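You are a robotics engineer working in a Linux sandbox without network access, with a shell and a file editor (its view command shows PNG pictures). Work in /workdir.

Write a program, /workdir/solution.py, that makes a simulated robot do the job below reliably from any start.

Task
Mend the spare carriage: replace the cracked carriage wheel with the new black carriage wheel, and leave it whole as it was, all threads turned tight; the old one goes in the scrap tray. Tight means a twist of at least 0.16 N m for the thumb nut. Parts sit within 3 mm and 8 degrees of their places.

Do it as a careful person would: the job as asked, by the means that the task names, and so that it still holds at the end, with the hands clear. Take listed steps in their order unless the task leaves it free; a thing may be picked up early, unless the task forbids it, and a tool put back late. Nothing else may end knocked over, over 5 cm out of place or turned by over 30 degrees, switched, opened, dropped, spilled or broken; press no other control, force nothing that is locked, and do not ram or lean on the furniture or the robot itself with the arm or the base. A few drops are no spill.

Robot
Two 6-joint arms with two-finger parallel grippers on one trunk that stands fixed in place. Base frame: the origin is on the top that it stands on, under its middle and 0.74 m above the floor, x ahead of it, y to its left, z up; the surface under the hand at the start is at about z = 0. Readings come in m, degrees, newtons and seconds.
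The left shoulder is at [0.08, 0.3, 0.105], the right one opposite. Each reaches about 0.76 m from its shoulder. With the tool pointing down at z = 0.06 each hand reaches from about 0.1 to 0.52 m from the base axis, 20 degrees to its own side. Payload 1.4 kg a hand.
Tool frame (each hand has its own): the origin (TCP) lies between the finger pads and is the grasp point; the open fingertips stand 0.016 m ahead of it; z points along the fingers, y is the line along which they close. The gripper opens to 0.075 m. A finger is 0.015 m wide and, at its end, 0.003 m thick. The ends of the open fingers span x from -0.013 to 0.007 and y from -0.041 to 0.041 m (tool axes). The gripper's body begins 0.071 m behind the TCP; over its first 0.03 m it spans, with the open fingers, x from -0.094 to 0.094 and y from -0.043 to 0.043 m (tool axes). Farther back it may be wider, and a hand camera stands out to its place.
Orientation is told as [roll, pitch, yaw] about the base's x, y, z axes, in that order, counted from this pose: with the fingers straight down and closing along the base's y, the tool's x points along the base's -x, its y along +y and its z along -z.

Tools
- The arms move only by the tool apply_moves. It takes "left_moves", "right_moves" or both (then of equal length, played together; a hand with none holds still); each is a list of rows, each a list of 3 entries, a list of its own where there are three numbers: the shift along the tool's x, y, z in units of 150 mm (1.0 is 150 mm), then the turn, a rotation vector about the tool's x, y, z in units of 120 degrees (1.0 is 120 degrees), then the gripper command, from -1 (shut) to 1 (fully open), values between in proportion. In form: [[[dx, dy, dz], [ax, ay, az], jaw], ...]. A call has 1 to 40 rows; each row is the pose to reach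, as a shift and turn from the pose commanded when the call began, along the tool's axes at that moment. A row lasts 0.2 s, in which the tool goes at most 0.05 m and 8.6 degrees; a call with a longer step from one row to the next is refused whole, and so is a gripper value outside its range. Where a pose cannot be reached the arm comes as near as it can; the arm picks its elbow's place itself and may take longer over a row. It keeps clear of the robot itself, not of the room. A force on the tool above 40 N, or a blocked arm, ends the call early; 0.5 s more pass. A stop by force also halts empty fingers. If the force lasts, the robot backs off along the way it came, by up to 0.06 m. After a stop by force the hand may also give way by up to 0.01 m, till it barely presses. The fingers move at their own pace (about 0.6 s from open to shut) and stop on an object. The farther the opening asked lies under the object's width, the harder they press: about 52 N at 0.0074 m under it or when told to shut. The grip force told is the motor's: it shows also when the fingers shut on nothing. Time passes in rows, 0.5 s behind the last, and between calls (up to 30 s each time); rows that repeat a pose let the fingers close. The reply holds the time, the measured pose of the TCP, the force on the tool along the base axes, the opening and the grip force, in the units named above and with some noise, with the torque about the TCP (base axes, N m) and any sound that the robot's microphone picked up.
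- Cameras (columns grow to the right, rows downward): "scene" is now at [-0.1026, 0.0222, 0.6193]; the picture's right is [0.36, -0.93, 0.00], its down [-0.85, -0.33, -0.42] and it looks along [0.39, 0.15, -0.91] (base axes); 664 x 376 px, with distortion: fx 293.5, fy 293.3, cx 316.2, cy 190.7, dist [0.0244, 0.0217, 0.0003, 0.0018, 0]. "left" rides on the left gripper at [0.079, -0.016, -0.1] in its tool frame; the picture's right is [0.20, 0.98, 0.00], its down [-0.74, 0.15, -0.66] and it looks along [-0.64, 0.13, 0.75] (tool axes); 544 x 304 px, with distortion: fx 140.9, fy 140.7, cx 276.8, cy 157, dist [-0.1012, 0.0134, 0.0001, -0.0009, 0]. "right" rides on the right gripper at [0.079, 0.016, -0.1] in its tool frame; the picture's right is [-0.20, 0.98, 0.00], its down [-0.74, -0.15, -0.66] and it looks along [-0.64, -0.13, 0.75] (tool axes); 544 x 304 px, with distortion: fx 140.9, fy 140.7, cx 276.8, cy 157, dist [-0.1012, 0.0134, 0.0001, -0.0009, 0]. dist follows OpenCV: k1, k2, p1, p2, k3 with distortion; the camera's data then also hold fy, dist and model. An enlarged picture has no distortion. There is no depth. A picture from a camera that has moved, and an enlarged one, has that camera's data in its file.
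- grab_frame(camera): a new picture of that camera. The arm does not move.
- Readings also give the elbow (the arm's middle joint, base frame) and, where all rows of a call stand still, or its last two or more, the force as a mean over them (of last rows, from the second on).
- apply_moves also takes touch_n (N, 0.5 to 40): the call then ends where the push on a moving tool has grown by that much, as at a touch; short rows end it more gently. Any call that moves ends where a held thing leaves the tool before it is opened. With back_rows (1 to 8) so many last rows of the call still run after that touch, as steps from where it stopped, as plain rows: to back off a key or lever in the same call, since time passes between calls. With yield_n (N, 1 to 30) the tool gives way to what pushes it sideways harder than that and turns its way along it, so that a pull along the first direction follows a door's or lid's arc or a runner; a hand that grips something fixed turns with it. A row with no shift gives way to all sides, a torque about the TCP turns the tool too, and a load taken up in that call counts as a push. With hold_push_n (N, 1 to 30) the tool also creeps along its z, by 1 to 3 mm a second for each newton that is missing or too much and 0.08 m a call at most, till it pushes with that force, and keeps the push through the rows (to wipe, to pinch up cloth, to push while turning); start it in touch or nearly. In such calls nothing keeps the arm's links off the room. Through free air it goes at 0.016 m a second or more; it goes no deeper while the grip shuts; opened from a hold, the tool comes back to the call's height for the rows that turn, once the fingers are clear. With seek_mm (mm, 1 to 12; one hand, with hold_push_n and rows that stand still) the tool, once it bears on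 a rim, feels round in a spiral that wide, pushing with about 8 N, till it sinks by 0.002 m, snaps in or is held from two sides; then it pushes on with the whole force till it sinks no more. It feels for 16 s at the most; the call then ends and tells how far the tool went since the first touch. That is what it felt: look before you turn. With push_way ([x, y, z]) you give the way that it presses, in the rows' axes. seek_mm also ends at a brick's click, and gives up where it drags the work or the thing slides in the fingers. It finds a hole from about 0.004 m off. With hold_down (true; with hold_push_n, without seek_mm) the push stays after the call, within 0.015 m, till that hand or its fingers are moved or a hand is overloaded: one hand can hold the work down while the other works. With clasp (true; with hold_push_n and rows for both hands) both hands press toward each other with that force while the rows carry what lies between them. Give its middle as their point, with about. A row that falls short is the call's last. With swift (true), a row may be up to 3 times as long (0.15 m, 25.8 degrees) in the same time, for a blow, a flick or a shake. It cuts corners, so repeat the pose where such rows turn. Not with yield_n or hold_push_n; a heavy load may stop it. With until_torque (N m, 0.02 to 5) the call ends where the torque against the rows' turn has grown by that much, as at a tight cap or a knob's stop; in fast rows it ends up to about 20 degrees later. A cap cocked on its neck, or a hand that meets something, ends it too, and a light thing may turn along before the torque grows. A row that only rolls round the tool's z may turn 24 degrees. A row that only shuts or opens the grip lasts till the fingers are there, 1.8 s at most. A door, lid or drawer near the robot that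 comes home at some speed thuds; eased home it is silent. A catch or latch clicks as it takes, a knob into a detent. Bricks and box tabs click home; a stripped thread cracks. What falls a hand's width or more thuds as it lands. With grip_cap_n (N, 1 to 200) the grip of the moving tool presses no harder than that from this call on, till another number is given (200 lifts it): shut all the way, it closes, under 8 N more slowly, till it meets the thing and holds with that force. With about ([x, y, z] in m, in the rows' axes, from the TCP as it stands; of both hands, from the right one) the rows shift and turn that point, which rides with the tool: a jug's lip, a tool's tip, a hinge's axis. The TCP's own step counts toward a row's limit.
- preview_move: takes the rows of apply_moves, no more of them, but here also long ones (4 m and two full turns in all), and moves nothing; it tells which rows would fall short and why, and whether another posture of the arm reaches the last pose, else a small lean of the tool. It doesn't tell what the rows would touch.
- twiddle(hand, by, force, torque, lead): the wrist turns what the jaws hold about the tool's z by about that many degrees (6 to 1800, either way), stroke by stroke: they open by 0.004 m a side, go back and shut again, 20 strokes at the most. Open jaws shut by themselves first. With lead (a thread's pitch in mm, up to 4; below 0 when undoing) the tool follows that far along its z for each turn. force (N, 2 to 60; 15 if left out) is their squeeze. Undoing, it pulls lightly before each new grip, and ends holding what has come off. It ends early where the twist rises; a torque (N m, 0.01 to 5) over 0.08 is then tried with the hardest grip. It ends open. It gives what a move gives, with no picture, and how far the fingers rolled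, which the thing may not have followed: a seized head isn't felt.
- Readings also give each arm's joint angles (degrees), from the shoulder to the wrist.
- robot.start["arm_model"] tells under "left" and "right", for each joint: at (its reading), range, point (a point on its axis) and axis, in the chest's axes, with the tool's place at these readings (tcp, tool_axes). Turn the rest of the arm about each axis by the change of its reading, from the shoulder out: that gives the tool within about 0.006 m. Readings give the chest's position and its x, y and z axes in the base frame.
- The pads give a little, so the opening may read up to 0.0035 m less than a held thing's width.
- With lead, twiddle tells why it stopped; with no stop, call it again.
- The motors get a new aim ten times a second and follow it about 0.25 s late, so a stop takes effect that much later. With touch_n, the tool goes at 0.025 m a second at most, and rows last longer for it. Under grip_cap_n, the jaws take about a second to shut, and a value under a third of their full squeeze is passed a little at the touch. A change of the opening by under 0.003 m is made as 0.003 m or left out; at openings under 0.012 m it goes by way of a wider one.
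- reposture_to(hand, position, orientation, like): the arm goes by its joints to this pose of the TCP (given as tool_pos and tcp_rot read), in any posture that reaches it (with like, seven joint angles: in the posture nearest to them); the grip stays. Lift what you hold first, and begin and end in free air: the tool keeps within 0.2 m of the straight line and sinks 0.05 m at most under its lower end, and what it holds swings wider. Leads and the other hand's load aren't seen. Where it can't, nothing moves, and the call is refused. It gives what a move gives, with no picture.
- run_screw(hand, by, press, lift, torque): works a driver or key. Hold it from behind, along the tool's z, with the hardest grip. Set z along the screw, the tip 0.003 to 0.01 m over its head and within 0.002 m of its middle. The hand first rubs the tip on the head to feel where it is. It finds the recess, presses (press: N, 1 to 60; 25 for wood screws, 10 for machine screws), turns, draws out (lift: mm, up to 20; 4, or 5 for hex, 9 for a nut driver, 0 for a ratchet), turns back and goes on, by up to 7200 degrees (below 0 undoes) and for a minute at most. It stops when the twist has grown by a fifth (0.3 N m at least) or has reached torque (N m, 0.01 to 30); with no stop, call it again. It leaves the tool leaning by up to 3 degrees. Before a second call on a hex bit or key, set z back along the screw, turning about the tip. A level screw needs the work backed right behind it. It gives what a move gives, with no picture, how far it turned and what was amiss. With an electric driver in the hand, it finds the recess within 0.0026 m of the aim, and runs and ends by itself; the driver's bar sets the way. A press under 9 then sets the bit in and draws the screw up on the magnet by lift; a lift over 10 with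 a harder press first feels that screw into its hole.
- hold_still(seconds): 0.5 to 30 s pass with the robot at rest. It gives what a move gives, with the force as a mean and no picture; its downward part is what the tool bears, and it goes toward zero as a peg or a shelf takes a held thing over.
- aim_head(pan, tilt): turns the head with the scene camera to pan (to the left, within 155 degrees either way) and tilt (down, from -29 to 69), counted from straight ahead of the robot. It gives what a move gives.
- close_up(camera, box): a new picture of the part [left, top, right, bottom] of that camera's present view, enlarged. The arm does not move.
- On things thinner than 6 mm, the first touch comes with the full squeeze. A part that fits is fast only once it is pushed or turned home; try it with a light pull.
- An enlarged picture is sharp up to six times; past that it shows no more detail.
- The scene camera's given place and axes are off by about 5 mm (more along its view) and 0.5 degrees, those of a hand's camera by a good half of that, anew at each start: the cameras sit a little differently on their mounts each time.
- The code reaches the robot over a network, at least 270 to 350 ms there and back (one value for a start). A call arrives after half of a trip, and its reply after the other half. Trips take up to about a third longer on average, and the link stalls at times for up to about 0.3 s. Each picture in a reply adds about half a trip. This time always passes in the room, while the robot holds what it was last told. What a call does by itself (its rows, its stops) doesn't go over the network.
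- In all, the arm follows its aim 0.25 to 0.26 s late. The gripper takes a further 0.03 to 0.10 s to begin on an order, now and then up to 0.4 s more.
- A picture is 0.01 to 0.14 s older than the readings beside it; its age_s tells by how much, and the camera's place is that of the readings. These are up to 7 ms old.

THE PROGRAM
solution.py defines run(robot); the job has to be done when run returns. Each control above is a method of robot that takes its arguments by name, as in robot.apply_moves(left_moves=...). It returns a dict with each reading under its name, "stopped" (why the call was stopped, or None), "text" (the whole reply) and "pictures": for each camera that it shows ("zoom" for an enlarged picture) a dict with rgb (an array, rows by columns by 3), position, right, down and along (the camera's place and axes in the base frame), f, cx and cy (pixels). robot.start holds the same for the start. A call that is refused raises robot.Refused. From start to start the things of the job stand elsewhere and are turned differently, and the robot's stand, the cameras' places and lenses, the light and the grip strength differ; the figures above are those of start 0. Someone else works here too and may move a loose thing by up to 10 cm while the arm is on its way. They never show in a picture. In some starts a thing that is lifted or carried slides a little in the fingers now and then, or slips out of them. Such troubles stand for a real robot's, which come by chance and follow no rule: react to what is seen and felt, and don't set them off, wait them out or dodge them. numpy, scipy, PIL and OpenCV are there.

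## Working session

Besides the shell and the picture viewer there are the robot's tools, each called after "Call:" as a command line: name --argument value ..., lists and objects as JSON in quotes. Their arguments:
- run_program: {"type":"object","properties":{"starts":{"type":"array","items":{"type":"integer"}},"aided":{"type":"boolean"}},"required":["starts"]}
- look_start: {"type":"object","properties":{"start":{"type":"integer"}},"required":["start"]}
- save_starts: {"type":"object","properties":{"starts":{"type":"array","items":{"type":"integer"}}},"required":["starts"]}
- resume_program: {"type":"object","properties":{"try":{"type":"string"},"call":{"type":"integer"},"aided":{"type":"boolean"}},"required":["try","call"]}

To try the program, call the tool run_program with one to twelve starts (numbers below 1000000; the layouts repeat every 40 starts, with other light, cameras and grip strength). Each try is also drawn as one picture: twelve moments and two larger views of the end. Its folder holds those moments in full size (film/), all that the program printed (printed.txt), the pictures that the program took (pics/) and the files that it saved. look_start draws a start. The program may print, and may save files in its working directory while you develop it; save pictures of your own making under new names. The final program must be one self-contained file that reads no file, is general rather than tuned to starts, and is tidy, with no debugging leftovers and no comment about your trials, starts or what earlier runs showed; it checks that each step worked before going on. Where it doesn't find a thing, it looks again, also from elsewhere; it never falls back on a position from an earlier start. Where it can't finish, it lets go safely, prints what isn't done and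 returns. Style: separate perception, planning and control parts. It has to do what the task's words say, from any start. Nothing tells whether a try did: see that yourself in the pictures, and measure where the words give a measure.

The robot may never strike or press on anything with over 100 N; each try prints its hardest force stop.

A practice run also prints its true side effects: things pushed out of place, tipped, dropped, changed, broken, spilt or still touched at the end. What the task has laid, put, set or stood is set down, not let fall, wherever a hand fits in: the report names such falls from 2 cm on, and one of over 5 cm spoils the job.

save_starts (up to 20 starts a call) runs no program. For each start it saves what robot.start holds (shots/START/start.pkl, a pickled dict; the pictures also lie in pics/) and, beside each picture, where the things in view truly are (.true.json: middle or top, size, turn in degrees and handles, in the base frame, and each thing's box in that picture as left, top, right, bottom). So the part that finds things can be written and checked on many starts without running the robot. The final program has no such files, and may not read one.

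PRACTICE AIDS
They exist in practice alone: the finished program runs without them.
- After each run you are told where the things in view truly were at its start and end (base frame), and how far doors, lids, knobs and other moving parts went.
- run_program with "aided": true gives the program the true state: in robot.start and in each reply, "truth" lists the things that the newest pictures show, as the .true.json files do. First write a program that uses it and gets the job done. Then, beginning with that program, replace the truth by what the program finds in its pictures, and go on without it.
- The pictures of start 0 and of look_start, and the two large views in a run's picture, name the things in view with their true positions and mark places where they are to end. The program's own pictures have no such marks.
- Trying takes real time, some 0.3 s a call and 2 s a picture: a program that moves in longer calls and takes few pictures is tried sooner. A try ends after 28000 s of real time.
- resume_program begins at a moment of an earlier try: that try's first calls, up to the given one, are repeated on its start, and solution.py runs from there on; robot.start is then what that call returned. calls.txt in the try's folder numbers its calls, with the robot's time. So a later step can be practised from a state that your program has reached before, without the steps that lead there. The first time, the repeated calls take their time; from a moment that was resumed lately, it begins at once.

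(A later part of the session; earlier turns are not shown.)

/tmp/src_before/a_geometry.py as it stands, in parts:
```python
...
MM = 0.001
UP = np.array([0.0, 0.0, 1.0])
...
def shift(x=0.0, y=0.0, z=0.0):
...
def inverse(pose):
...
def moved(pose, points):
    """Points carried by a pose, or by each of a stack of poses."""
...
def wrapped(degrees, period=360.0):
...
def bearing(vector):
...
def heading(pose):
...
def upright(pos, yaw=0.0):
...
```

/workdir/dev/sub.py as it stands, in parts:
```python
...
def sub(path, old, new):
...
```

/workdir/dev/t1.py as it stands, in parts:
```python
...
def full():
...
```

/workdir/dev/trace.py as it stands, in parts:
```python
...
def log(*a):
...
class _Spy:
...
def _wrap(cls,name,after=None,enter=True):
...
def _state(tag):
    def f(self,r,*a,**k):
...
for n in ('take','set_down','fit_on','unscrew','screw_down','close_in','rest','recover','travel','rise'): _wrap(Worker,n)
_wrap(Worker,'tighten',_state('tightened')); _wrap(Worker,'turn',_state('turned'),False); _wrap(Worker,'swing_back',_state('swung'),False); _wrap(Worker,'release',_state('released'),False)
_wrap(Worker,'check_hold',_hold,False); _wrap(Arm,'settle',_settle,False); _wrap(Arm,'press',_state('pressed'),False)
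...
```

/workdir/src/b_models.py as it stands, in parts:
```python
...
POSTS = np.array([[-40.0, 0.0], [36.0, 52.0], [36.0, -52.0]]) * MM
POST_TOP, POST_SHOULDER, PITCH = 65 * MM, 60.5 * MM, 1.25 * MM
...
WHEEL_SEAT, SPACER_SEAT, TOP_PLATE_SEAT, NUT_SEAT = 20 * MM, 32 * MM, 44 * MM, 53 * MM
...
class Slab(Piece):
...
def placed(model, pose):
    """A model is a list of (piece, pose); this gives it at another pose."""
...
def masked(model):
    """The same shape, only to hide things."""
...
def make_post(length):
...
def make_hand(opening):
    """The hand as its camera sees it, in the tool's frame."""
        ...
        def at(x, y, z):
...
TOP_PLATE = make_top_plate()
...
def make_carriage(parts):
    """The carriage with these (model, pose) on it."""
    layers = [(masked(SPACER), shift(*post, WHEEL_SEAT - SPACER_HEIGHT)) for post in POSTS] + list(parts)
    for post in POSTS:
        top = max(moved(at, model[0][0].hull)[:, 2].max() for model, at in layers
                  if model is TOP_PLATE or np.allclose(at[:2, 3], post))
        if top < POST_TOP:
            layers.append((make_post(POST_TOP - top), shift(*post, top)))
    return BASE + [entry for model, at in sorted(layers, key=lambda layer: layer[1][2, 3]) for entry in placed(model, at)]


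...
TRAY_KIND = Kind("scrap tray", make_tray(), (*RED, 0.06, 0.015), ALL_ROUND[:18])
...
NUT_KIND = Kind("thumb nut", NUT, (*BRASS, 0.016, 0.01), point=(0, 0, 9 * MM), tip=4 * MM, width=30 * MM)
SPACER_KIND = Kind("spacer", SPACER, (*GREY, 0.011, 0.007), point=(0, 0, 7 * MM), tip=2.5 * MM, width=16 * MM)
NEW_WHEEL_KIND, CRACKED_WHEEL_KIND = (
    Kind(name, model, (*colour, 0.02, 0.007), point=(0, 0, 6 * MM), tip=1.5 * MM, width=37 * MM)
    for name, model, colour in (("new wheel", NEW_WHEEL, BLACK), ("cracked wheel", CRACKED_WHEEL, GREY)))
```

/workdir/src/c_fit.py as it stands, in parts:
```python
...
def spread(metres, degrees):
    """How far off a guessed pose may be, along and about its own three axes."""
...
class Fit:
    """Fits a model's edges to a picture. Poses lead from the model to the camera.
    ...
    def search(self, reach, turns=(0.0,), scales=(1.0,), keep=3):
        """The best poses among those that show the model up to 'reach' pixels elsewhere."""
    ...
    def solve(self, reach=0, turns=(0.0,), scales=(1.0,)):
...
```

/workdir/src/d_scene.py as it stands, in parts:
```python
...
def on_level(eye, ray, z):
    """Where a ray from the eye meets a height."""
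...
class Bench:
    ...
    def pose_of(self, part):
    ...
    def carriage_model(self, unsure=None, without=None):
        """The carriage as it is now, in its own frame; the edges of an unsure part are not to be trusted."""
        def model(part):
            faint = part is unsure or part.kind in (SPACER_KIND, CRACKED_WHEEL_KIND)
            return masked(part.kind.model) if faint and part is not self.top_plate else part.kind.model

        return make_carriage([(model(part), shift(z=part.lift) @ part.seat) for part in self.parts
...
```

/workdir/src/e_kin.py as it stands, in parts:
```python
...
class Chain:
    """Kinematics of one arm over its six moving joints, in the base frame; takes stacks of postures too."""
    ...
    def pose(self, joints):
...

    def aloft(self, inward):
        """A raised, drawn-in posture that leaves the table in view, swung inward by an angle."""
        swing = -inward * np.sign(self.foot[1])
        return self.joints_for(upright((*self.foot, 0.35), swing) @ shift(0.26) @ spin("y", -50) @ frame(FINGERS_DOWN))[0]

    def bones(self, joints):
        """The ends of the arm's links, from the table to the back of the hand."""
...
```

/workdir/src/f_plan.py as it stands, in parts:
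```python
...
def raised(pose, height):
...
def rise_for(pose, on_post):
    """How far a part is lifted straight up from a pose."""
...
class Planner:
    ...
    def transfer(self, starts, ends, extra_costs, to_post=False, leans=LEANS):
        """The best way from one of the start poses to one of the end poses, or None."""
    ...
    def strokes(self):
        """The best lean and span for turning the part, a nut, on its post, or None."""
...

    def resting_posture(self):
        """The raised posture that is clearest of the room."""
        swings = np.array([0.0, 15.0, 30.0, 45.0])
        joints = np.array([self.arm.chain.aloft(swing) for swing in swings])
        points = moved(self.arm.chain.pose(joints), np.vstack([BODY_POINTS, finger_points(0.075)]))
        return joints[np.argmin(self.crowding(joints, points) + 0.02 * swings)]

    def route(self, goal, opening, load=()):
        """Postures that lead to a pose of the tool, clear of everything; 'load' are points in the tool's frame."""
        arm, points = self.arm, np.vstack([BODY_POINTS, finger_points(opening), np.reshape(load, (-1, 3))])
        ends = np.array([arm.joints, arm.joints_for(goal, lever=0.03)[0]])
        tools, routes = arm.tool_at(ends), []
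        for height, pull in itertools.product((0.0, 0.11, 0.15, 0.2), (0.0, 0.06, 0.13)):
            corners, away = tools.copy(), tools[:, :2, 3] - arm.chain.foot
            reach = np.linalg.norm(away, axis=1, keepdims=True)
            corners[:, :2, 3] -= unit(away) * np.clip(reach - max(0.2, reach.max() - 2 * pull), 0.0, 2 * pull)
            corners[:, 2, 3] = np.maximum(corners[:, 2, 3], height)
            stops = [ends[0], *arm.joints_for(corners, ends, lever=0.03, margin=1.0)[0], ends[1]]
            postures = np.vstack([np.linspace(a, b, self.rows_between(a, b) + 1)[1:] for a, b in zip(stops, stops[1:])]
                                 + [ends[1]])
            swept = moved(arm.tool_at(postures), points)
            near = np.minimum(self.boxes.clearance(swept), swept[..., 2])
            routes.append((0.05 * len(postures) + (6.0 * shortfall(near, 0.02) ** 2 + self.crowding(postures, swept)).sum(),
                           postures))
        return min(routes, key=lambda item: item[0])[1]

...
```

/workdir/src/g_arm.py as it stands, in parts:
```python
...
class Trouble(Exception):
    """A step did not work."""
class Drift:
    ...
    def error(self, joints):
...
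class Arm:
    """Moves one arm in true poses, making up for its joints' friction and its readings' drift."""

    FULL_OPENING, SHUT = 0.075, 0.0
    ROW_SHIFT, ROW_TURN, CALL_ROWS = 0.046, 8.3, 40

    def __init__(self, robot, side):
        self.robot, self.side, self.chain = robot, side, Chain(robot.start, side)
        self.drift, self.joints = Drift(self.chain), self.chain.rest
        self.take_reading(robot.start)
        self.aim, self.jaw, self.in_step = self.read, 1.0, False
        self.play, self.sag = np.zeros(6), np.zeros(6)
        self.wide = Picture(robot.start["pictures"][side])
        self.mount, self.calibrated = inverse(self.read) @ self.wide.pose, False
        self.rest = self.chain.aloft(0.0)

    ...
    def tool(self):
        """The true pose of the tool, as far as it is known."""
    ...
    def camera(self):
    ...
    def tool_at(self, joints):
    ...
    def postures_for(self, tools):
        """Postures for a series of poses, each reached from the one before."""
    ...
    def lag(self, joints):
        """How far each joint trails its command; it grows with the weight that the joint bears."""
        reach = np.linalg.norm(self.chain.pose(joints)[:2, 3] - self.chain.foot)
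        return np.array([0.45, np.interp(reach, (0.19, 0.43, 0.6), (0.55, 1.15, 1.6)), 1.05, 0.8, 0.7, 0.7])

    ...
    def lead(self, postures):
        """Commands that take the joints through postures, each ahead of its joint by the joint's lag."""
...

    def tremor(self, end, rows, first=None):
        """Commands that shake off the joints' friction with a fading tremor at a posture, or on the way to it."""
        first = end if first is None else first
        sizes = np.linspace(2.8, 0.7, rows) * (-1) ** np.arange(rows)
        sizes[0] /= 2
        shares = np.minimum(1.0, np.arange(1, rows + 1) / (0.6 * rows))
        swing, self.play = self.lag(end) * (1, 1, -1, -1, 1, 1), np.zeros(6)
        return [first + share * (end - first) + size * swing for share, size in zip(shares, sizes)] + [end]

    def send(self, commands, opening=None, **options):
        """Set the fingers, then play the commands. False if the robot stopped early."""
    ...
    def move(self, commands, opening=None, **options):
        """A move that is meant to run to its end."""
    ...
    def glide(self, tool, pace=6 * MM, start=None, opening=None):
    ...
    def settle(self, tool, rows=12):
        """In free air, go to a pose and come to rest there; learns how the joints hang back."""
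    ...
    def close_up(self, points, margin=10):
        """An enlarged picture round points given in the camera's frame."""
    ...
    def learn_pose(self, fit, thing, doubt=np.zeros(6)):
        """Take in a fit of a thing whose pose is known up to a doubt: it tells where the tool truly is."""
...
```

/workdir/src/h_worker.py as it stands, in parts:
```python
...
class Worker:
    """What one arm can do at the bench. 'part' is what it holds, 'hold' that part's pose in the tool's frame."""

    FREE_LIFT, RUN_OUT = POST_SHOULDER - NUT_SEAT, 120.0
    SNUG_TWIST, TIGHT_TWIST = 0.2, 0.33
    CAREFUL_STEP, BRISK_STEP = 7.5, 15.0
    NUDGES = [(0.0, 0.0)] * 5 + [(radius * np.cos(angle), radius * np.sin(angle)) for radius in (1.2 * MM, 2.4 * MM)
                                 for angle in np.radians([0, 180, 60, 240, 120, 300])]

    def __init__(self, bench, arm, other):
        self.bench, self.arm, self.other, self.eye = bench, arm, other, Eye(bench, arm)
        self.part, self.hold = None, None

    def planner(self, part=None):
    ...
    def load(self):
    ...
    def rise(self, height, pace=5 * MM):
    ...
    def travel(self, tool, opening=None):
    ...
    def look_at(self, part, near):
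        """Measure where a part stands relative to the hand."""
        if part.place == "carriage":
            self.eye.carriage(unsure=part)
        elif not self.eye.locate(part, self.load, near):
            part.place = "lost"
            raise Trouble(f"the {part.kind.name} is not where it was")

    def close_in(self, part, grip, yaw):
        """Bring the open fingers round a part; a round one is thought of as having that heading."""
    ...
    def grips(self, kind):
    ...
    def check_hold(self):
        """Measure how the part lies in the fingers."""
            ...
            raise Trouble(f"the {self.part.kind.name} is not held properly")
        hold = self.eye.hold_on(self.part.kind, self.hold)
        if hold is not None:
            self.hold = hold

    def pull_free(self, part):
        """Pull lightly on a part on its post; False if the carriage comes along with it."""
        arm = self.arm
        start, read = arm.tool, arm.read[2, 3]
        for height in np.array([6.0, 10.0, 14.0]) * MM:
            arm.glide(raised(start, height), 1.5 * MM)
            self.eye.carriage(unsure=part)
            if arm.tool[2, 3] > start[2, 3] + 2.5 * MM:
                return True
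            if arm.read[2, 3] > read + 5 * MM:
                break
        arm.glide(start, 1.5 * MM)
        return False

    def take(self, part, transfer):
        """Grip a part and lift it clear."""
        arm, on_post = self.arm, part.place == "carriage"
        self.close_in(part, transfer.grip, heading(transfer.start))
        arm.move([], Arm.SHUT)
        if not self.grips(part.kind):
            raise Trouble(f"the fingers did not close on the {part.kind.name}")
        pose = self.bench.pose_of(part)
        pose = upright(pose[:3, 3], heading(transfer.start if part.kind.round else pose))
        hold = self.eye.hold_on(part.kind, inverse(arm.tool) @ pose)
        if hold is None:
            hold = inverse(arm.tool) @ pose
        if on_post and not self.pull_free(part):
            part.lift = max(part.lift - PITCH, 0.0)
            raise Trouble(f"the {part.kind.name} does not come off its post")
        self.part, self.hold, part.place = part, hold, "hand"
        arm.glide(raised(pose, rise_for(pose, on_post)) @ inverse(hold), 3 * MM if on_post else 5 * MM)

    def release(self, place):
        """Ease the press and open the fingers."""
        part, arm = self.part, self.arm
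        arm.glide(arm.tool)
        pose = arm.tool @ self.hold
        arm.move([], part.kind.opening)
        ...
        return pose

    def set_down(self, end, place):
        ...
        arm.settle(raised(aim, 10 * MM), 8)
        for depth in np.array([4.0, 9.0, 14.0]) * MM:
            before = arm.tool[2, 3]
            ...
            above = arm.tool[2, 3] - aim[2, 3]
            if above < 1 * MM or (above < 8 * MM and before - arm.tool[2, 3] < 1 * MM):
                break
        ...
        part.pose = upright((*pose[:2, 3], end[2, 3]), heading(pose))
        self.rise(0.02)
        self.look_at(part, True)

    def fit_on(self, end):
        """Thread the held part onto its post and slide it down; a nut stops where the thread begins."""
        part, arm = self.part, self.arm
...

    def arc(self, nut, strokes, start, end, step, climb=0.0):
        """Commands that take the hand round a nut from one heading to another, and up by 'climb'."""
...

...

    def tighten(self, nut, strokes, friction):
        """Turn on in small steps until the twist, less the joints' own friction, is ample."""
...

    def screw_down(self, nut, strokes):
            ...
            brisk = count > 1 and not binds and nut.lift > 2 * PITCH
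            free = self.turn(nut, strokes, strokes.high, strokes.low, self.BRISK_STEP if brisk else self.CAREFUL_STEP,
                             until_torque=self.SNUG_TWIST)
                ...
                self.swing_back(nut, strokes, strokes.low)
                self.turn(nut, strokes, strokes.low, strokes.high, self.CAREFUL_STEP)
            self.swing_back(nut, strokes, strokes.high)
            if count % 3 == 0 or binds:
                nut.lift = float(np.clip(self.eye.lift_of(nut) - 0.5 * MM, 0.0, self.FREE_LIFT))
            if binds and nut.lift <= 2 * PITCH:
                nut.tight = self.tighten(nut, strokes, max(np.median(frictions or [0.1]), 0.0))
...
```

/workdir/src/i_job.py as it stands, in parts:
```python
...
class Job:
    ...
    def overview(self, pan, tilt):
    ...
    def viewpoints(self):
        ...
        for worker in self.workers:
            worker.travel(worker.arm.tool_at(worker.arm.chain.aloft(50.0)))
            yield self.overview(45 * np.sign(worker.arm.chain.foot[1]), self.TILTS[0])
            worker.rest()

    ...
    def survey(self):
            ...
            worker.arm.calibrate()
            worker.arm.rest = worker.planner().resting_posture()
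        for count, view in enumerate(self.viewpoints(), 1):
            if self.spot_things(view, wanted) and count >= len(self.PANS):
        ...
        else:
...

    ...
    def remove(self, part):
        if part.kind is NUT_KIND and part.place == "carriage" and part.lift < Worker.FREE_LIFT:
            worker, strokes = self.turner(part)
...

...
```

```bash
cd /workdir && grep -B14 -A3 "!! TROUBLE" runs/015_start87/log.txt | grep -v "> rest\|> close_in\|!! STOP" | sed 's/  */ /g' | cut -c1-140 | head -50; echo; grep -B12 -m1 "!! TROUBLE" runs/015_start84/log.txt | sed 's/  */ /g' | cut -c1-140; echo; grep examine runs/015_start70/log.txt | sed 's/  */ /g' | cut -c1-140
```

```text
 573 1198.0 hold [-6.6 -0.2 19.8 h180 t19.4] part [36.2 52.8 60.6 h34 t0.6] o 26.9 F [-3.3, 1.3, -1.6]
 575 1201.1 released [552.7 200.9 60.7 h-12 t0.6] tool [546.0 202.3 80.6 h168 t19.8] F [-3.6, 0.9, -1.9] T 0.01 o 47.0
 575 1201.1 > rise left 0.024
 577 1202.9 fit carriage 0.95 205 d [1.2 0.7 0.1] [ 0.1 -0.2 -0.2] sd [0.1 0.1 0.2] [0.1 0.1 0.1]
 578 1202.9 fit thumbnut 0.97 60 d [-0.2 0.5 1. ] [-0.5 -0.9 -0. ] sd [0.3 0.3 0.3] [0.6 0.6 0. ]
 578 1202.9 > screw_down left thumb nut(carriage 7.5) S25/-71..49
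 578 1202.9 > travel left [548.6 196.0 105.5 h-131 t25.0] 0.047
 580 1207.5 fit carriage 0.88 225 d [ 0.8 -0.4 0.4] [ 0.3 -0.3 -0.1] sd [0.2 0.1 0.2] [0.1 0.1 0.1]
 582 1209.4 fit carriage 0.87 213 d [-0.2 -0.8 -0.2] [-0.1 -0.2 0.2] sd [0.1 0.2 0.2] [0.2 0.2 0.1]
 583 1213.9 settled [ 0.4 -0.1 1.5] [-0.1 -0.1 0.1] sag [ 0. -0.3 -0.1 -0.2 0. -0. ]
 584 1219.2 turned True tool [550.6 208.7 82.5 h110 t24.7] F [-9.0, 0.0, 0.7] T 0.07 o 28.6
 585 1220.9 !! TROUBLE stopped in row 4 (left hand): the force on the tool passed its limit at 40 N (the readings are from after the stop); 
 585 1220.9 > recover left
 585 1220.9 > rise left 0.01384 0.005
 587 1223.5 > recover right
--
 606 1272.3 turned True tool [549.0 209.0 75.3 h113 t23.8] F [-7.2, 0.7, 0.1] T 0.09 o 28.7
 608 1277.8 settled [0.4 0.4 1.9] [ 0. -0.2 0. ] sag [ 0. -0.1 -0.1 -0.1 0.1 0.1]
 608 1277.8 swung None tool [548.8 197.5 81.2 h-131 t25.1] F [1.7, -0.6, 1.0] T 0.01 o 46.6
 609 1280.8 turned True tool [549.9 209.5 78.0 h113 t24.6] F [-7.7, -0.3, 1.1] T 0.05 o 26.9
 611 1286.3 settled [-1.4 -0.1 -0.2] [0.1 0. 0.1] sag [-0. 0.1 -0.3 0. 0.1 0. ]
 611 1286.3 swung None tool [547.0 197.0 78.7 h-131 t25.0] F [1.7, 0.0, 1.1] T 0.01 o 46.7
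 612 1289.1 turned True tool [548.8 210.1 74.4 h112 t23.6] F [-7.0, 0.1, 0.2] T 0.05 o 28.9
 614 1294.5 settled [ 0.1 0.2 -0.1] [ 0.1 -0.1 0.1] sag [-0. 0.1 -0.4 0.1 0. -0. ]
 614 1294.5 swung None tool [548.5 197.3 78.4 h-131 t25.1] F [-7.4, 2.3, -2.6] T 0.02 o 46.7
 615 1294.5 fit carriage 0.86 205 d [-0.1 0.2 -1.3] [0. 0.6 0.6] sd [0.1 0.2 0.2] [0.2 0.2 0.2]
 616 1294.5 fit thumbnut 0.76 47 d [0. 0.1 0.4] [-0.1 -0.3 0. ] sd [0.1 0.3 0.2] [0.5 0.7 0. ]
 616 1294.5 lift 4.815 believed 4.456
 617 1298.2 turned True tool [549.6 209.8 75.4 h113 t24.3] F [-7.8, 0.5, 0.2] T 0.07 o 26.8
 618 1300.1 !! TROUBLE stopped in row 3 (left hand): the force on the tool passed its limit at 40 N (the readings are from after the stop); 
 618 1300.1 > recover left
 618 1300.1 > rise left 0.01507 0.005
 620 1302.7 > recover right
--
 642 1358.0 turned True tool [552.8 208.2 79.8 h110 t25.3] F [-8.1, 0.5, -0.4] T 0.1 o 28.6
 644 1363.6 settled [ 0.6 -0.2 -0.9] [ 0. -0.1 -0. ] sag [-0. -0. -0.4 0. 0. -0. ]
 644 1363.6 swung None tool [549.6 197.1 76.1 h-131 t25.1] F [-6.5, 2.3, -2.9] T 0.01 o 46.6
 645 1366.9 turned True tool [551.4 209.1 75.9 h111 t24.8] F [-8.7, 0.1, -0.7] T 0.09 o 26.8
 647 1372.6 settled [1.2 0.2 0.6] [-0.2 -0.4 -0.1] sag [ 0. 0.1 -0.6 0.2 0. 0. ]
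 647 1372.6 swung None tool [550.2 197.5 77.2 h-131 t25.1] F [3.7, -1.5, 1.3] T 0.03 o 46.7
 648 1375.5 turned True tool [551.6 208.4 75.3 h111 t24.7] F [-9.0, -0.1, -0.4] T 0.07 o 28.9
 650 1381.1 settled [ 0.4 -1.5 3.3] [-0.2 -0.2 0.2] sag [-0. -0.1 -0.4 0. 0.1 -0.1]
 650 1381.1 swung None tool [549.4 195.8 79.4 h-131 t25.0] F [-0.9, 0.8, 0.0] T 0.0 o 46.7
 651 1381.1 fit carriage 0.84 202 d [-0.1 -0.1 -0.2] [ 0.1 0.2 -0.1] sd [0.1 0.1 0.2] [0.2 0.2 0.2]
 652 1381.1 fit thumbnut 0.76 47 d [-0.1 0.1 0.5] [-0.1 0.1 -0. ] sd [0.1 0.3 0.2] [0.6 0.6 0. ]
 652 1381.1 lift 2.61 believed 2.131
 653 1388.2 turned True tool [551.9 210.0 78.7 h110 t25.0] F [-9.6, 0.4, 0.3] T 0.07 o 26.8
 654 1389.9 !! TROUBLE stopped in row 4 (left hand): the force on the tool passed its limit at 40 N (the readings are from after the stop); 
 654 1389.9 > recover left
 654 1389.9 > rise left 0.0146 0.005

 298 684.2 settled [ 0.5 0. -0.5] [0. 0.1 0.2] sag [ 0.1 -0.1 -0.4 0.2 0.1 -0. ]
 300 685.9 fit crackedwheel 0.92 44 d [ 1.8 -0.2 1. ] [ 0.2 -0.6 0. ] sd [0.5 0.1 0.3] [0.4 0.6 0. ]
 302 688.0 fit carriage 1.00 147 d [1.8 1.7 0.1] [ 0.3 -0.6 0.1] sd [0.4 0.2 0.3] [0.3 0.3 0.2]
 303 692.9 > set_down left [575.4 441.6 4.0 h15 t0.0] tray
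 303 692.9 > travel left [570.0 440.2 66.2 h-164 t19.4]
 305 697.3 fit crackedwheel 0.97 65 d [-0.4 -0.1 0.2] [-0. 0.3 0. ] sd [0.5 0.1 0.3] [0.4 0.4 0. ]
 305 697.3 hold [-5.2 0.1 17.0 h-180 t19.7] part [-17.8 280.5 46.1 h61 t0.5] o 35.3 F [4.7, 1.5, -0.2]
 306 697.3 fit scraptray 0.99 81 d [0.6 1.3 4.8] [-0.4 -0.4 0.3] sd [0.3 0.3 0.5] [0.6 0.4 0.2]
 308 703.2 settled [-0.4 -0.4 1.9] [ 0. -0. -0.1] sag [ 0.1 -0. -0.4 0.1 0.1 0. ]
 313 712.8 released [576.3 446.1 6.3 h16 t0.4] tool [572.7 443.2 23.9 h-164 t20.4] F [-2.6, -2.6, 4.0] T 0.06 o 54.3
 313 712.8 > rise left 0.02
 315 714.6 fit crackedwheel 0.29 27 d [ 4.9 3.2 -0.4] [ 0.2 0.7 -0. ] sd [0.5 0.1 0.4] [0.8 0.7 0. ]
 315 714.6 !! TROUBLE the cracked wheel is not where it was

 3 1.2 examine carriage [402. 174. 0.] 0.97 374 [411.5 178.8 0.0 h-45 t0.0]
 4 1.2 examine new wheel [240. 120. 0.] 1.00 92 [240.0 118.5 0.0 h-0 t0.0]
 9 8.4 examine scrap tray [657. 309. 0.] 0.27 12 [629.2 340.8 0.0 h21 t0.0]
```

```bash
cd /workdir/runs && ls 015_start70/pics | tr '\n' ' '; python3 ../dev/mont.py 3 0.62 015_start84/f0315_crackedwheel.jpg 015_start62/f0076_thumbnut.jpg 015_start70/f0009_scene.jpg $(ls 015_start70/pics/*scene.png | sed -n '5,7p'); awk '$1==585 || $1==584 || $1==607' 015_start87/sends.txt
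```

```text
000_left.json 000_left.png 000_right.json 000_right.png 000_scene.json 000_scene.png 002_scene.json 002_scene.png 003_zoom.json 003_zoom.png 004_zoom.json 004_zoom.png 006_scene.json 006_scene.png 008_scene.json 008_scene.png 009_zoom.json 009_zoom.png 010_zoom.json 010_zoom.png 011_zoom.json 011_zoom.png 021_scene.json 021_scene.png 023_scene.json 023_scene.png 025_scene.json 025_scene.png 027_scene.json 027_scene.png 029_scene.json 029_scene.png 031_scene.json 031_scene.png 033_scene.json 033_scene.png 035_scene.json 035_scene.png 037_scene.json 037_scene.png 040_scene.json 040_scene.png 045_scene.json 045_scene.png 584 left g 1 16 13.916 54.293 34.801 81.31 110.018 61.493 7.083 49.213 46.459 70.802 68.673 -45.323 6.505 56.012 33.613 82.42 64.734 -61.418 -0.45 1.329 -1.05 0.8 -0.7 -0.7 0.036 -0.345 -0.098 -0.249 0.017 -0.011 6.718 54.491 34.459 81.587 66.014 -59.546
607 left swing_back 0 6 6.903 54.609 35.928 80.606 66.823 -56.993 12.22 43.643 57.076 59.524 97.755 21.647 14.22 54.997 35.762 80.682 110.789 61.913 0.45 1.331 -1.05 0.8 0.7 0.7 0.002 -0.099 -0.306 0.008 0.106 0.049 13.881 53.278 36.679 78.446 109.997 59.028
```

View /tmp/m.png

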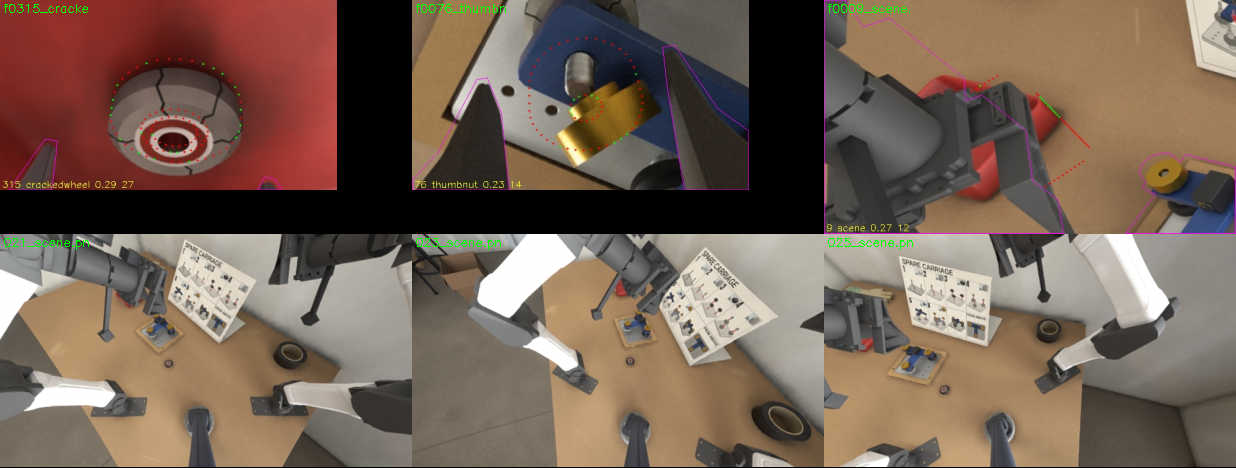

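```bash
cd /workdir && cat > dev/slides.py <<'EOF'
import sys,re,numpy as np
for d in sys.argv[1:]:
    out=[]
    L=open(d+'/log.txt').read().split('\n')
    for a,b in zip(L,L[1:]):
        if ' hold [' in b and ' fit ' in a:
            m=re.search(r'fit (\w+) (\S+) \d+ d \[(.*?)\] \[(.*?)\]',a); v=np.array(m[3].split(),float); r=np.array(m[4].split(),float)
            if np.linalg.norm(v)>1.6 or np.linalg.norm(r)>2.5 or float(m[2])<0.7: out.append(f'{a.split()[0]}:{m[1]} {m[2]} {v} {r}')
    print(d,len(out),'; '.join(out)[:500])
EOF
python3 dev/slides.py runs/014_start4[027] runs/015_start8[47]
cat > dev/lagfit.py <<'EOF'
from lib import *
import glob
class R: pass
rows=[]
for d in sys.argv[1:]:
    s=int(d.split('start')[1])%40; st=pickle.load(open(f'../shots/{s}/start.pkl','rb')); ch={k:Chain(st,k) for k in ('left','right')}
    for l in open(d+'/sends.txt'):
        w=l.split(); v=np.array(w[5:],float).reshape(6,6); before,c3,c1,play,sag,after=v
        p=ch[w[1]].pose(after); b=ch[w[1]].bones(after)
        rows.append((w[2],int(w[3]),np.linalg.norm(p[:2,3]-ch[w[1]].foot),p[2,3],c1+sag-after,c1-c3,play))
edges=[0.1,0.26,0.33,0.4,0.47,0.53,0.65]
for j in range(6):
    print('joint',j)
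    for lo,hi in zip(edges,edges[1:]):
        o=[]
        for sg in (1,-1):
            e=[r[4][j] for r in rows if r[0] in('glide','travel') and lo<r[2]<=hi and sg*r[6][j]>0.44 and sg*r[5][j]>0.1 and (r[1]==0 or r[0]=='travel')]
            o.append('%+.2f±%.2f(%d)'%(np.median(e),np.std(e),len(e)) if len(e)>1 else '   --')
        print('  ',lo,hi,*o,end=' |')
    print()
EOF
cd dev; python3 lagfit.py ../runs/015_start{62,87,84}; head -3 ../runs/015_start87/sends.txt | cut -c1-60; cut -d' ' -f3 ../runs/015_start87/sends.txt | sort | uniq -c
```

```text
runs/014_start40 1 465:topplate 0.92 [ 1.7 -0.1 -1.1] [-0.4  0.5 -0.3]
runs/014_start42 0 
runs/014_start47 0 
runs/015_start84 0 
runs/015_start87 0 
joint 0
   0.1 0.26 +0.36±0.15(13) -0.35±0.18(5) |   0.26 0.33 +0.33±0.26(7) -0.12±0.30(5) |   0.33 0.4 +0.39±0.11(4) -0.33±0.13(6) |   0.4 0.47 +0.23±0.18(4) -0.25±0.16(7) |   0.47 0.53 +0.35±0.02(4)    -- |   0.53 0.65    --    -- |
joint 1
   0.1 0.26 +0.73±0.19(4) -0.91±0.46(15) |   0.26 0.33 +0.76±0.26(16) -1.12±0.23(17) |   0.33 0.4 +1.02±0.33(10) -1.14±0.19(10) |   0.4 0.47 +1.20±0.40(22) -1.34±0.34(10) |   0.47 0.53 +1.55±0.68(17) -1.97±0.93(3) |   0.53 0.65 +1.26±0.52(5)    -- |
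joint 2
   0.1 0.26 +0.60±0.28(12) -0.82±0.17(8) |   0.26 0.33 +0.62±0.28(23) -0.84±0.26(18) |   0.33 0.4 +0.68±0.42(15) -0.87±0.37(14) |   0.4 0.47 +0.89±0.31(15) -1.40±0.73(17) |   0.47 0.53 +0.47±1.66(7) -1.04±0.96(12) |   0.53 0.65    -- -0.75±1.36(5) |
joint 3
   0.1 0.26 +0.39±0.25(7) -0.90±0.27(11) |   0.26 0.33 +0.59±0.22(17) -0.74±0.34(23) |   0.33 0.4 +0.73±0.24(14) -0.82±0.43(15) |   0.4 0.47 +0.82±0.52(16) -0.80±0.22(15) |   0.47 0.53 +0.88±0.55(12) -0.55±0.90(7) |   0.53 0.65 +0.55±0.80(5)    -- |
joint 4
   0.1 0.26    -- -0.62±0.09(2) |   0.26 0.33 +0.45±0.35(7)    -- |   0.33 0.4 +0.44±0.19(6) -0.63±0.08(2) |   0.4 0.47 +0.68±0.10(5) -0.51±0.16(7) |   0.47 0.53    --    -- |   0.53 0.65    --    -- |
joint 5
   0.1 0.26    -- -0.61±0.33(3) |   0.26 0.33 +0.60±0.18(7) -0.78±0.37(3) |   0.33 0.4 +0.80±0.20(8) -0.79±0.09(3) |   0.4 0.47 +0.50±0.11(7) -0.66±0.18(7) |   0.47 0.53 +0.62±0.13(8)    -- |   0.53 0.65    --    -- |
14 left travel 0 14 0.499 25.155 76.291 79.347 89.386 0.798 
17 right travel 0 14 0.457 26.005 73.381 81.803 89.29 0.653 
25 left travel 0 17 -0.259 -19.984 76.748 73.336 90.321 -0.2
     91 g
     97 glide
     19 press
    110 settle
     93 swing_back
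     20 tighten
     37 travel
```

```bash
cd /workdir/dev && python3 - <<'EOF'
from sub import sub
p='src/g_arm.py'
sub(p,'''        return np.array([0.45, np.interp(reach, (0.19, 0.43, 0.6), (0.55, 1.15, 1.6)), 1.05, 0.8, 0.7, 0.7])''',
'''        shoulder, elbow = (np.interp(reach, (0.2, 0.33, 0.43, 0.55), lags)
                           for lags in ((0.7, 0.97, 1.22, 1.6), (0.75, 0.8, 1.05, 1.1)))
        return np.array([0.38, shoulder, elbow, 0.75, 0.6, 0.7])''')
sub(p,'self.rest = self.chain.aloft(0.0)','self.rest = self.chain.aloft(bearing(self.read[:2, 3] - self.chain.foot))')
sub(p,'''    def tremor(self, end, rows, first=None):''','''    def paced(self, postures, pace):
        """The way through postures in rows in which the wrist turns by 'pace' at most, the heavy joints by less."""
        way = np.array([self.joints, *postures])
        times = np.r_[0.0, np.cumsum((np.abs(np.diff(way, axis=0)) / (pace * self.JOINT_PACES)).max(1))]
        rows = np.linspace(0.0, times[-1], int(times[-1]) + 2)[1:]
        return np.array([np.interp(rows, times, angles) for angles in way.T]).T

    def tremor(self, end, rows, first=None):''')
sub(p,'''    ROW_SHIFT, ROW_TURN, CALL_ROWS = 0.046, 8.3, 40
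''','''    ROW_SHIFT, ROW_TURN, CALL_ROWS = 0.046, 8.3, 40
    JOINT_PACES = np.array([0.35, 0.3, 0.4, 0.5, 0.8, 1.0])
''')
p='src/e_kin.py'
sub(p,'''    def aloft(self, inward):
        """A raised, drawn-in posture that leaves the table in view, swung inward by an angle."""
        swing = -inward * np.sign(self.foot[1])
''','''    def aloft(self, swing):
        """A raised, drawn-in posture that leaves the table in view, swung round to a heading."""
''')
p='src/f_plan.py'
s=open(p).read(); a=s.index('    def resting_posture'); b=s.index('    def route(')
open(p,'w').write(s[:a]+s[b:])
p='src/i_job.py'
sub(p,'''            worker.arm.rest = worker.planner().resting_posture()
''','')
sub(p,'''            worker.travel(worker.arm.tool_at(worker.arm.chain.aloft(50.0)))
            yield self.overview(45 * np.sign(worker.arm.chain.foot[1]), self.TILTS[0])
''','''            side = np.sign(worker.arm.chain.foot[1])
            worker.travel(worker.arm.tool_at(worker.arm.chain.aloft(-70.0 * side)))
            yield self.overview(45 * side, self.TILTS[0])
''')
sub(p,'''        if part.kind is NUT_KIND and part.place == "carriage" and part.lift < Worker.FREE_LIFT:''','''        if part.kind is NUT_KIND and part.place == "carriage":''')
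p='src/d_scene.py'
sub(p,'''            faint = part is unsure or part.kind in (SPACER_KIND, CRACKED_WHEEL_KIND)
            return masked(part.kind.model) if faint and part is not self.top_plate else part.kind.model
''','''            faint = part is unsure or part.kind in (SPACER_KIND, CRACKED_WHEEL_KIND)
            return masked(part.kind.model) if faint else part.kind.model
''')
p='src/b_models.py'
sub(p,'''                  if model is TOP_PLATE or np.allclose(at[:2, 3], post))''','''                  if np.allclose(at[:2, 3], post) or np.allclose(at[:2, 3], 0.0))''')

p='src/h_worker.py'
s=open(p).read()
a=s.index('    def pull_free('); b=s.index('    def release(')
s=s[:a]+'''    def pull_free(self, part):
        """Pull lightly on a gripped part on its post; False if the carriage comes along with it."""
        arm = self.arm
        start, read, level = arm.tool, arm.read[2, 3], self.eye.height_over_carriage(part)
        for height in np.arange(5.0, 18.0, 3.0) * MM:
            arm.glide(raised(start, height), 1.5 * MM)
            risen = arm.read[2, 3] - read
            if risen > 2.5 * MM:
                if self.eye.height_over_carriage(part) - level > max(1.8 * MM, 0.5 * risen):
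                    return True
                if risen > 3.5 * MM:
                    break
        arm.glide(raised(start, -2 * MM), 1.5 * MM)
        return False

    def lift_off(self, part, yaw):
        """Lift a gripped part clear; False if it is still fast on its post."""
        arm, on_post = self.arm, part.place == "carriage"
        pose = self.bench.pose_of(part)
        pose = upright(pose[:3, 3], yaw if part.kind.round else heading(pose))
        hold = self.eye.hold_on(part.kind, inverse(arm.tool) @ pose)
        if on_post and not self.pull_free(part):
            return False
        self.part, self.hold, part.place = part, hold, "hand"
        arm.glide(raised(pose, rise_for(pose, on_post)) @ inverse(hold), 3 * MM if on_post else 5 * MM)
        return True

    def take(self, part, transfer):
        """Grip a part and lift it clear."""
        self.close_in(part, transfer.grip, heading(transfer.start))
        self.arm.move([], Arm.SHUT)
        if not self.grips(part.kind):
            raise Trouble(f"the fingers did not close on the {part.kind.name}")
        if not self.lift_off(part, heading(transfer.start)):
            raise Trouble(f"the {part.kind.name} does not come off its post")

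'''+s[b:]
a=s.index('    def arc('); b=s.index('    def tighten(')
s=s[:a]+'''    def arc(self, nut, strokes, start, end, pace, climb=0.0, press=0.0):
        """Commands that take the hand round a nut from one heading to another, up by 'climb' and bearing down by 'press'."""
        shares = np.linspace(0.0, 1.0, int(abs(end - start) / 5.0) + 2)[1:]
        foot = self.bench.pose_of(nut)[:3, 3] - press * UP
        tools = [upright(foot + share * climb * UP, start + share * (end - start)) @ strokes.grip for share in shares]
        return self.arm.lead(self.arm.paced(self.arm.postures_for(tools), pace))

    def turn(self, nut, strokes, start, end, pace, **options):
        """Grip the nut and turn it, following its thread. False if the twist ended that early."""
        arm = self.arm
        climb = np.clip(nut.lift + PITCH * (end - start) / 360.0, 0.0, self.FREE_LIFT) - nut.lift
        press = (4 * MM if end < start else 1.5 * MM) * (nut.lift > self.FREE_LIFT - 1.2 * PITCH)
        commands = self.arc(nut, strokes, start, end, pace, climb, press)
        whole = arm.send(commands, Arm.SHUT, swift=pace > Arm.ROW_TURN, **options)
        if not self.grips(NUT_KIND) or not (whole or options):
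            raise Trouble(arm.stopped or "the fingers lost the thumb nut")
        nut.lift += climb if whole else 0.0
        return whole

    def swing_back(self, nut, strokes, end):
        """Open the fingers and take them round the nut to a heading."""
        arm = self.arm
        start = strokes.middle + wrapped(heading(arm.tool @ inverse(strokes.grip)) - strokes.middle)
        commands = self.arc(nut, strokes, start, end, 1.2 * self.BRISK)
        arm.move(commands + commands[-1:], NUT_KIND.opening, swift=True)
        goal = upright(self.bench.pose_of(nut)[:3, 3], end) @ strokes.grip
        if np.linalg.norm((arm.tool - goal)[:3, 3] * (1, 1, 1.3)) > 5 * MM:
            arm.settle(goal, 8)

    def review(self, nut, bias):
        """Set the count of a nut's turns right by how high the nut is seen; 'bias' is that measure's error."""
        seen = self.eye.lift_of(nut) - bias
        trust = 0.5 if abs(seen - nut.lift) < PITCH else 1.0
        nut.lift = float(np.clip(nut.lift + trust * (seen - nut.lift), 0.0, self.FREE_LIFT))

    def unscrew(self, nut, strokes):
        """Turn a nut off its thread and lift it away; the fingers never let go of it once it may be loose."""
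        self.close_in(nut, strokes.grip, strokes.low)
        span, bias = strokes.high - strokes.low, self.eye.lift_of(nut) if nut.tight else 0.5 * MM
        for count in range(1, int(14 * 360 / span)):
            to_go = 360 * (self.FREE_LIFT - nut.lift) / PITCH
            last = to_go < 0.6 * span
            if last:
                self.turn(nut, strokes, strokes.low, strokes.high, self.CAREFUL, until_torque=self.SNUG_TWIST)
                if self.lift_off(nut, heading(self.arm.tool @ inverse(strokes.grip))):
                    return
            else:
                end = strokes.low + min(span, to_go - 0.45 * span)
                self.turn(nut, strokes, strokes.low, end, self.CAREFUL if nut.tight else self.BRISK)
            nut.tight = False
            self.swing_back(nut, strokes, strokes.low)
            if count % 4 == 0 or last or span < to_go < 2 * span:
                self.review(nut, bias)
        raise Trouble("the thumb nut does not come loose")

'''+s[b:]
open(p,'w').write(s)
sub(p,'CAREFUL_STEP, BRISK_STEP = 7.5, 15.0','CAREFUL, BRISK = 7.5, 16.0')
sub(p,'FREE_LIFT, RUN_OUT = POST_SHOULDER - NUT_SEAT, 120.0','FREE_LIFT = POST_SHOULDER - NUT_SEAT')
sub(p,'self.BRISK_STEP if brisk else self.CAREFUL_STEP','self.BRISK if brisk else self.CAREFUL')
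sub(p,'strokes.low, strokes.high, self.CAREFUL_STEP)','strokes.low, strokes.high, self.CAREFUL)')
sub(p,'''            if count % 3 == 0 or binds:
                nut.lift = float(np.clip(self.eye.lift_of(nut) - 0.5 * MM, 0.0, self.FREE_LIFT))
''','''            if count % 3 == 0 or binds:
                self.review(nut, 0.4 * MM)
''')
sub(p,'''        hold = self.eye.hold_on(self.part.kind, self.hold)
        if hold is not None:
            self.hold = hold
''','''        self.hold = self.eye.hold_on(self.part.kind, self.hold)
''')
sub(p,'''            self.eye.carriage(unsure=part)
        elif not self.eye.locate(part, self.load, near):''','''            self.eye.carriage(unsure=part if part.kind is NUT_KIND else None)
        elif not self.eye.locate(part, self.load, near):''')
sub(p,'''        for depth in np.array([4.0, 9.0, 14.0]) * MM:''','''        for depth in np.array([3.0, 7.0, 12.0]) * MM:''')
sub(p,'''            if above < 1 * MM or (above < 8 * MM and before - arm.tool[2, 3] < 1 * MM):''','''            if above < 1.5 * MM or (above < 8 * MM and before - arm.tool[2, 3] < 1.5 * MM):''')
sub(p,'''        self.rise(0.02)
        self.look_at(part, True)
''','''        self.rise(0.02)
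        if not self.eye.locate(part, near=True) and place == "table":
            part.place = "lost"
            raise Trouble(f"the {part.kind.name} is not seen where it was put")
''')
sub('dev/trace.py',"_wrap(Worker,'release'","_wrap(Worker,'pull_free',_state('pulled'),False); _wrap(Eye,'height_over_carriage',lambda s,r,p: log('height %.1f read %.1f'%(r*1e3,s.arm.read[2,3]*1e3)),False); _wrap(Worker,'release'")
EOF
cat > /workdir/src/dd_eye.py <<'EOF'


# ======================================================================
# Perception: the hand camera
# ======================================================================

class Eye:
    """Measures things with an arm's hand camera, and from them where the tool truly is."""

    GOOD = 0.6

    def __init__(self, bench, arm):
        self.bench, self.arm, self.knows_carriage = bench, arm, False

    def fit(self, model, pose, doubt, reach, turns=(0.0,), in_front=()):
        """Fit a model that is expected within 'reach' of a pose."""
        arm = self.arm
        to_camera = inverse(arm.camera)
        hull = np.vstack([moved(at, piece.hull) for piece, at in placed(model, to_camera @ pose)])
        angle = reach / np.linalg.norm(hull.mean(0))
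        picture = arm.close_up(hull, max(10.0, angle * arm.wide.focal))
        cover = placed(make_hand(arm.opening), inverse(arm.mount)) + placed(in_front, to_camera)
        return Fit(picture, model, to_camera @ pose, doubt, cover).solve(min(round(angle * picture.focal), 90), turns)

    def fit_carriage(self, load=(), unsure=None):
        """The fit of the carriage; 'load' is a model of what the hand holds."""
        searches = [(0.0, (0.0,)), (10 * MM, (0.0,)), (35 * MM, (-8.0, -4.0, 0.0, 4.0, 8.0))]
        for reach, turns in searches if self.knows_carriage else searches[2:]:
            fit = self.fit(self.bench.carriage_model(unsure), self.bench.carriage, spread(0.02, 6.0), reach, turns, load)
            if fit.share > (self.GOOD if reach else 0.8) and fit.count > 40:
                return fit
        raise Trouble("the hand camera does not show the carriage")

    def carriage(self, load=(), unsure=None):
        """Measure the carriage, which can shift a little in its nest."""
        fit = self.fit_carriage(load, unsure)
        self.arm.learn_pose(fit, self.bench.carriage, spread((0.5 * MM, 0.5 * MM, 0.0), (0.0, 0.0, 0.7)))
        pose, self.knows_carriage = self.arm.camera @ fit.pose, True
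        self.bench.carriage = upright(moved(pose, TOP_PLATE_SEAT * UP) * (1, 1, 0), heading(pose))

    def height_over_carriage(self, part):
        """How high the tool is over the carriage's plate while it pulls on a part."""
        return inverse(self.arm.mount @ self.fit_carriage(unsure=part).pose)[2, 3]

    def posts_over(self, kind, pose):
        """The ends of the posts that stand out of a part."""
        top = moved(pose, kind.model[0][0].hull)[:, 2].max()
        feet = moved(self.bench.carriage, np.c_[POSTS, np.full(3, top)])
        return [entry for foot in feet if top < POST_TOP and np.linalg.norm(foot[:2] - pose[:2, 3]) < kind.radius
                for entry in placed(make_post(POST_TOP - top), shift(*foot))]

    def part(self, kind, pose, doubt, reach=5 * MM):
        """The pose of a part that is expected near a pose, or None."""
        fit = self.fit(kind.model, pose, doubt, reach, in_front=self.posts_over(kind, pose))
        return self.arm.camera @ fit.pose if fit.share > self.GOOD and fit.count > 12 else None

    def lift_of(self, nut):
        """How far a nut stands over its seat."""
        self.carriage(unsure=nut)
        pose = self.part(NUT_KIND, self.bench.pose_of(nut), spread((0.4 * MM, 0.4 * MM, 4 * MM), (2.0, 2.0, 0.01)))
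        if pose is None:
            raise Trouble("the thumb nut is not seen on its post")
        return pose[2, 3] - NUT_SEAT

    def hold_on(self, kind, hold):
        """A held part's pose in the tool's frame; it can slide along the pads and pivot between them."""
        for doubt, reach in ((spread((3 * MM, 0.7 * MM, 3 * MM), (1.0, 3.0, 0.01 if kind.round else 1.5)), 4 * MM),
                             (spread((6 * MM, 1 * MM, 6 * MM), (2.0, 12.0, 0.01 if kind.round else 3.0)), 10 * MM)):
            pose = self.part(kind, self.arm.tool @ hold, doubt, reach)
            if pose is not None:
                return inverse(self.arm.tool) @ pose
        return hold

    def locate(self, part, load=(), near=False):
        """Measure a part that stands on the table or in the tray; False if it is not seen there."""
        kind, arm = part.kind, self.arm
        doubt = spread((0.015, 0.015, 0.004), (1.5, 1.5, 0.01 if kind.round else 6.0))
        turns = (0.0,) if kind.round or near else (-6.0, 0.0, 6.0)
        fit = self.fit(kind.model, part.pose, doubt, 8 * MM if near else 30 * MM, turns, load)
        if fit.share <= self.GOOD or fit.count <= 15:
            return near and self.locate(part, load)
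        arm.learn_pose(fit, part.pose, spread((0.03, 0.03, 4 * MM if kind is TRAY_KIND else 0.5 * MM), (0.2, 0.2, 90.0)))
        pose, eye = arm.camera @ fit.pose, arm.camera[:3, 3]
        part.pose = upright(on_level(eye, pose[:3, 3] - eye, part.pose[2, 3]), heading(pose))
        return True
EOF
cd /workdir; grep -n "_STEP" src/h_worker.py; dev/build.sh dev/trace.py && cd dev && python3 t6.py 22 30| cut -c1-250; cat t7.py | head -30
```

```text
22 right 2s S0/180 0:0.6, S10/180 0:1.3, S5/180 -10:1.7, 25:3.0, 0:0.8, 25:1.9|5:0.2, 0:0.0|5:0.1, 0:0.0, 25:2.2, 0:0.0, 0:0.6, -10:0.9
30 left 2s S0/180 0:0.5, S5/180 5:0.7, S5/180 5:0.9, 5:1.3, 0:0.9, 40:5.9|--, 0:0.0|40:6.2, 0:0.0, 5:0.3, 0:0.0, 5:0.1, 5:0.2
from t6 import *
for s in map(int,sys.argv[1:]):
    job=truth_bench(s); b=job.bench
    for n in b.nuts: n.place='lost'
    w=job.workers[0]; P=w.planner(b.top_plate); pose=b.pose_of(b.top_plate)
    print(s,w.arm.side,pose[:2,3],heading(pose),'outward',P.outward(pose))
    for turn in (0,180,90,-90):
      for lean in (-10,0,10,20):
        grip=grip_on(TOP_PLATE_KIND,lean,turn); tools=(pose@grip)[None]
        j,short=w.arm.joints_for(tools,margin=3.); above=w.arm.joints_for(raised(tools,rise_for(pose,True)-8*MM),j,margin=1.)[1]
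        body,fing=moved(tools,BODY_POINTS),moved(tools,finger_points(.037)); pts=np.concatenate([body,fing],1)
        if short[0]<.01: print('  ',turn,lean,'short %.1f %.1f'%(short[0]*1e3,above[0]*1e3),'body %.0f fing %.0f room %.0f other %.0f'%(P.boxes.clearance(body).min()*1e3,P.boxes.clearance(fing[:,12:]).min()*1e3,b.room.clearance(pts).min()*1e3,P.other.query(pts)[0].min()*1e3),P.grip_costs([pose],grip,True),j[0].round())
    e,c=P.places_on_table(w.arm,[])
    print('  places',len(e),[(p[:2,3].round(2).tolist(),round(k,1)) for p,k in zip(e[::5],c[::5])][:6])
```

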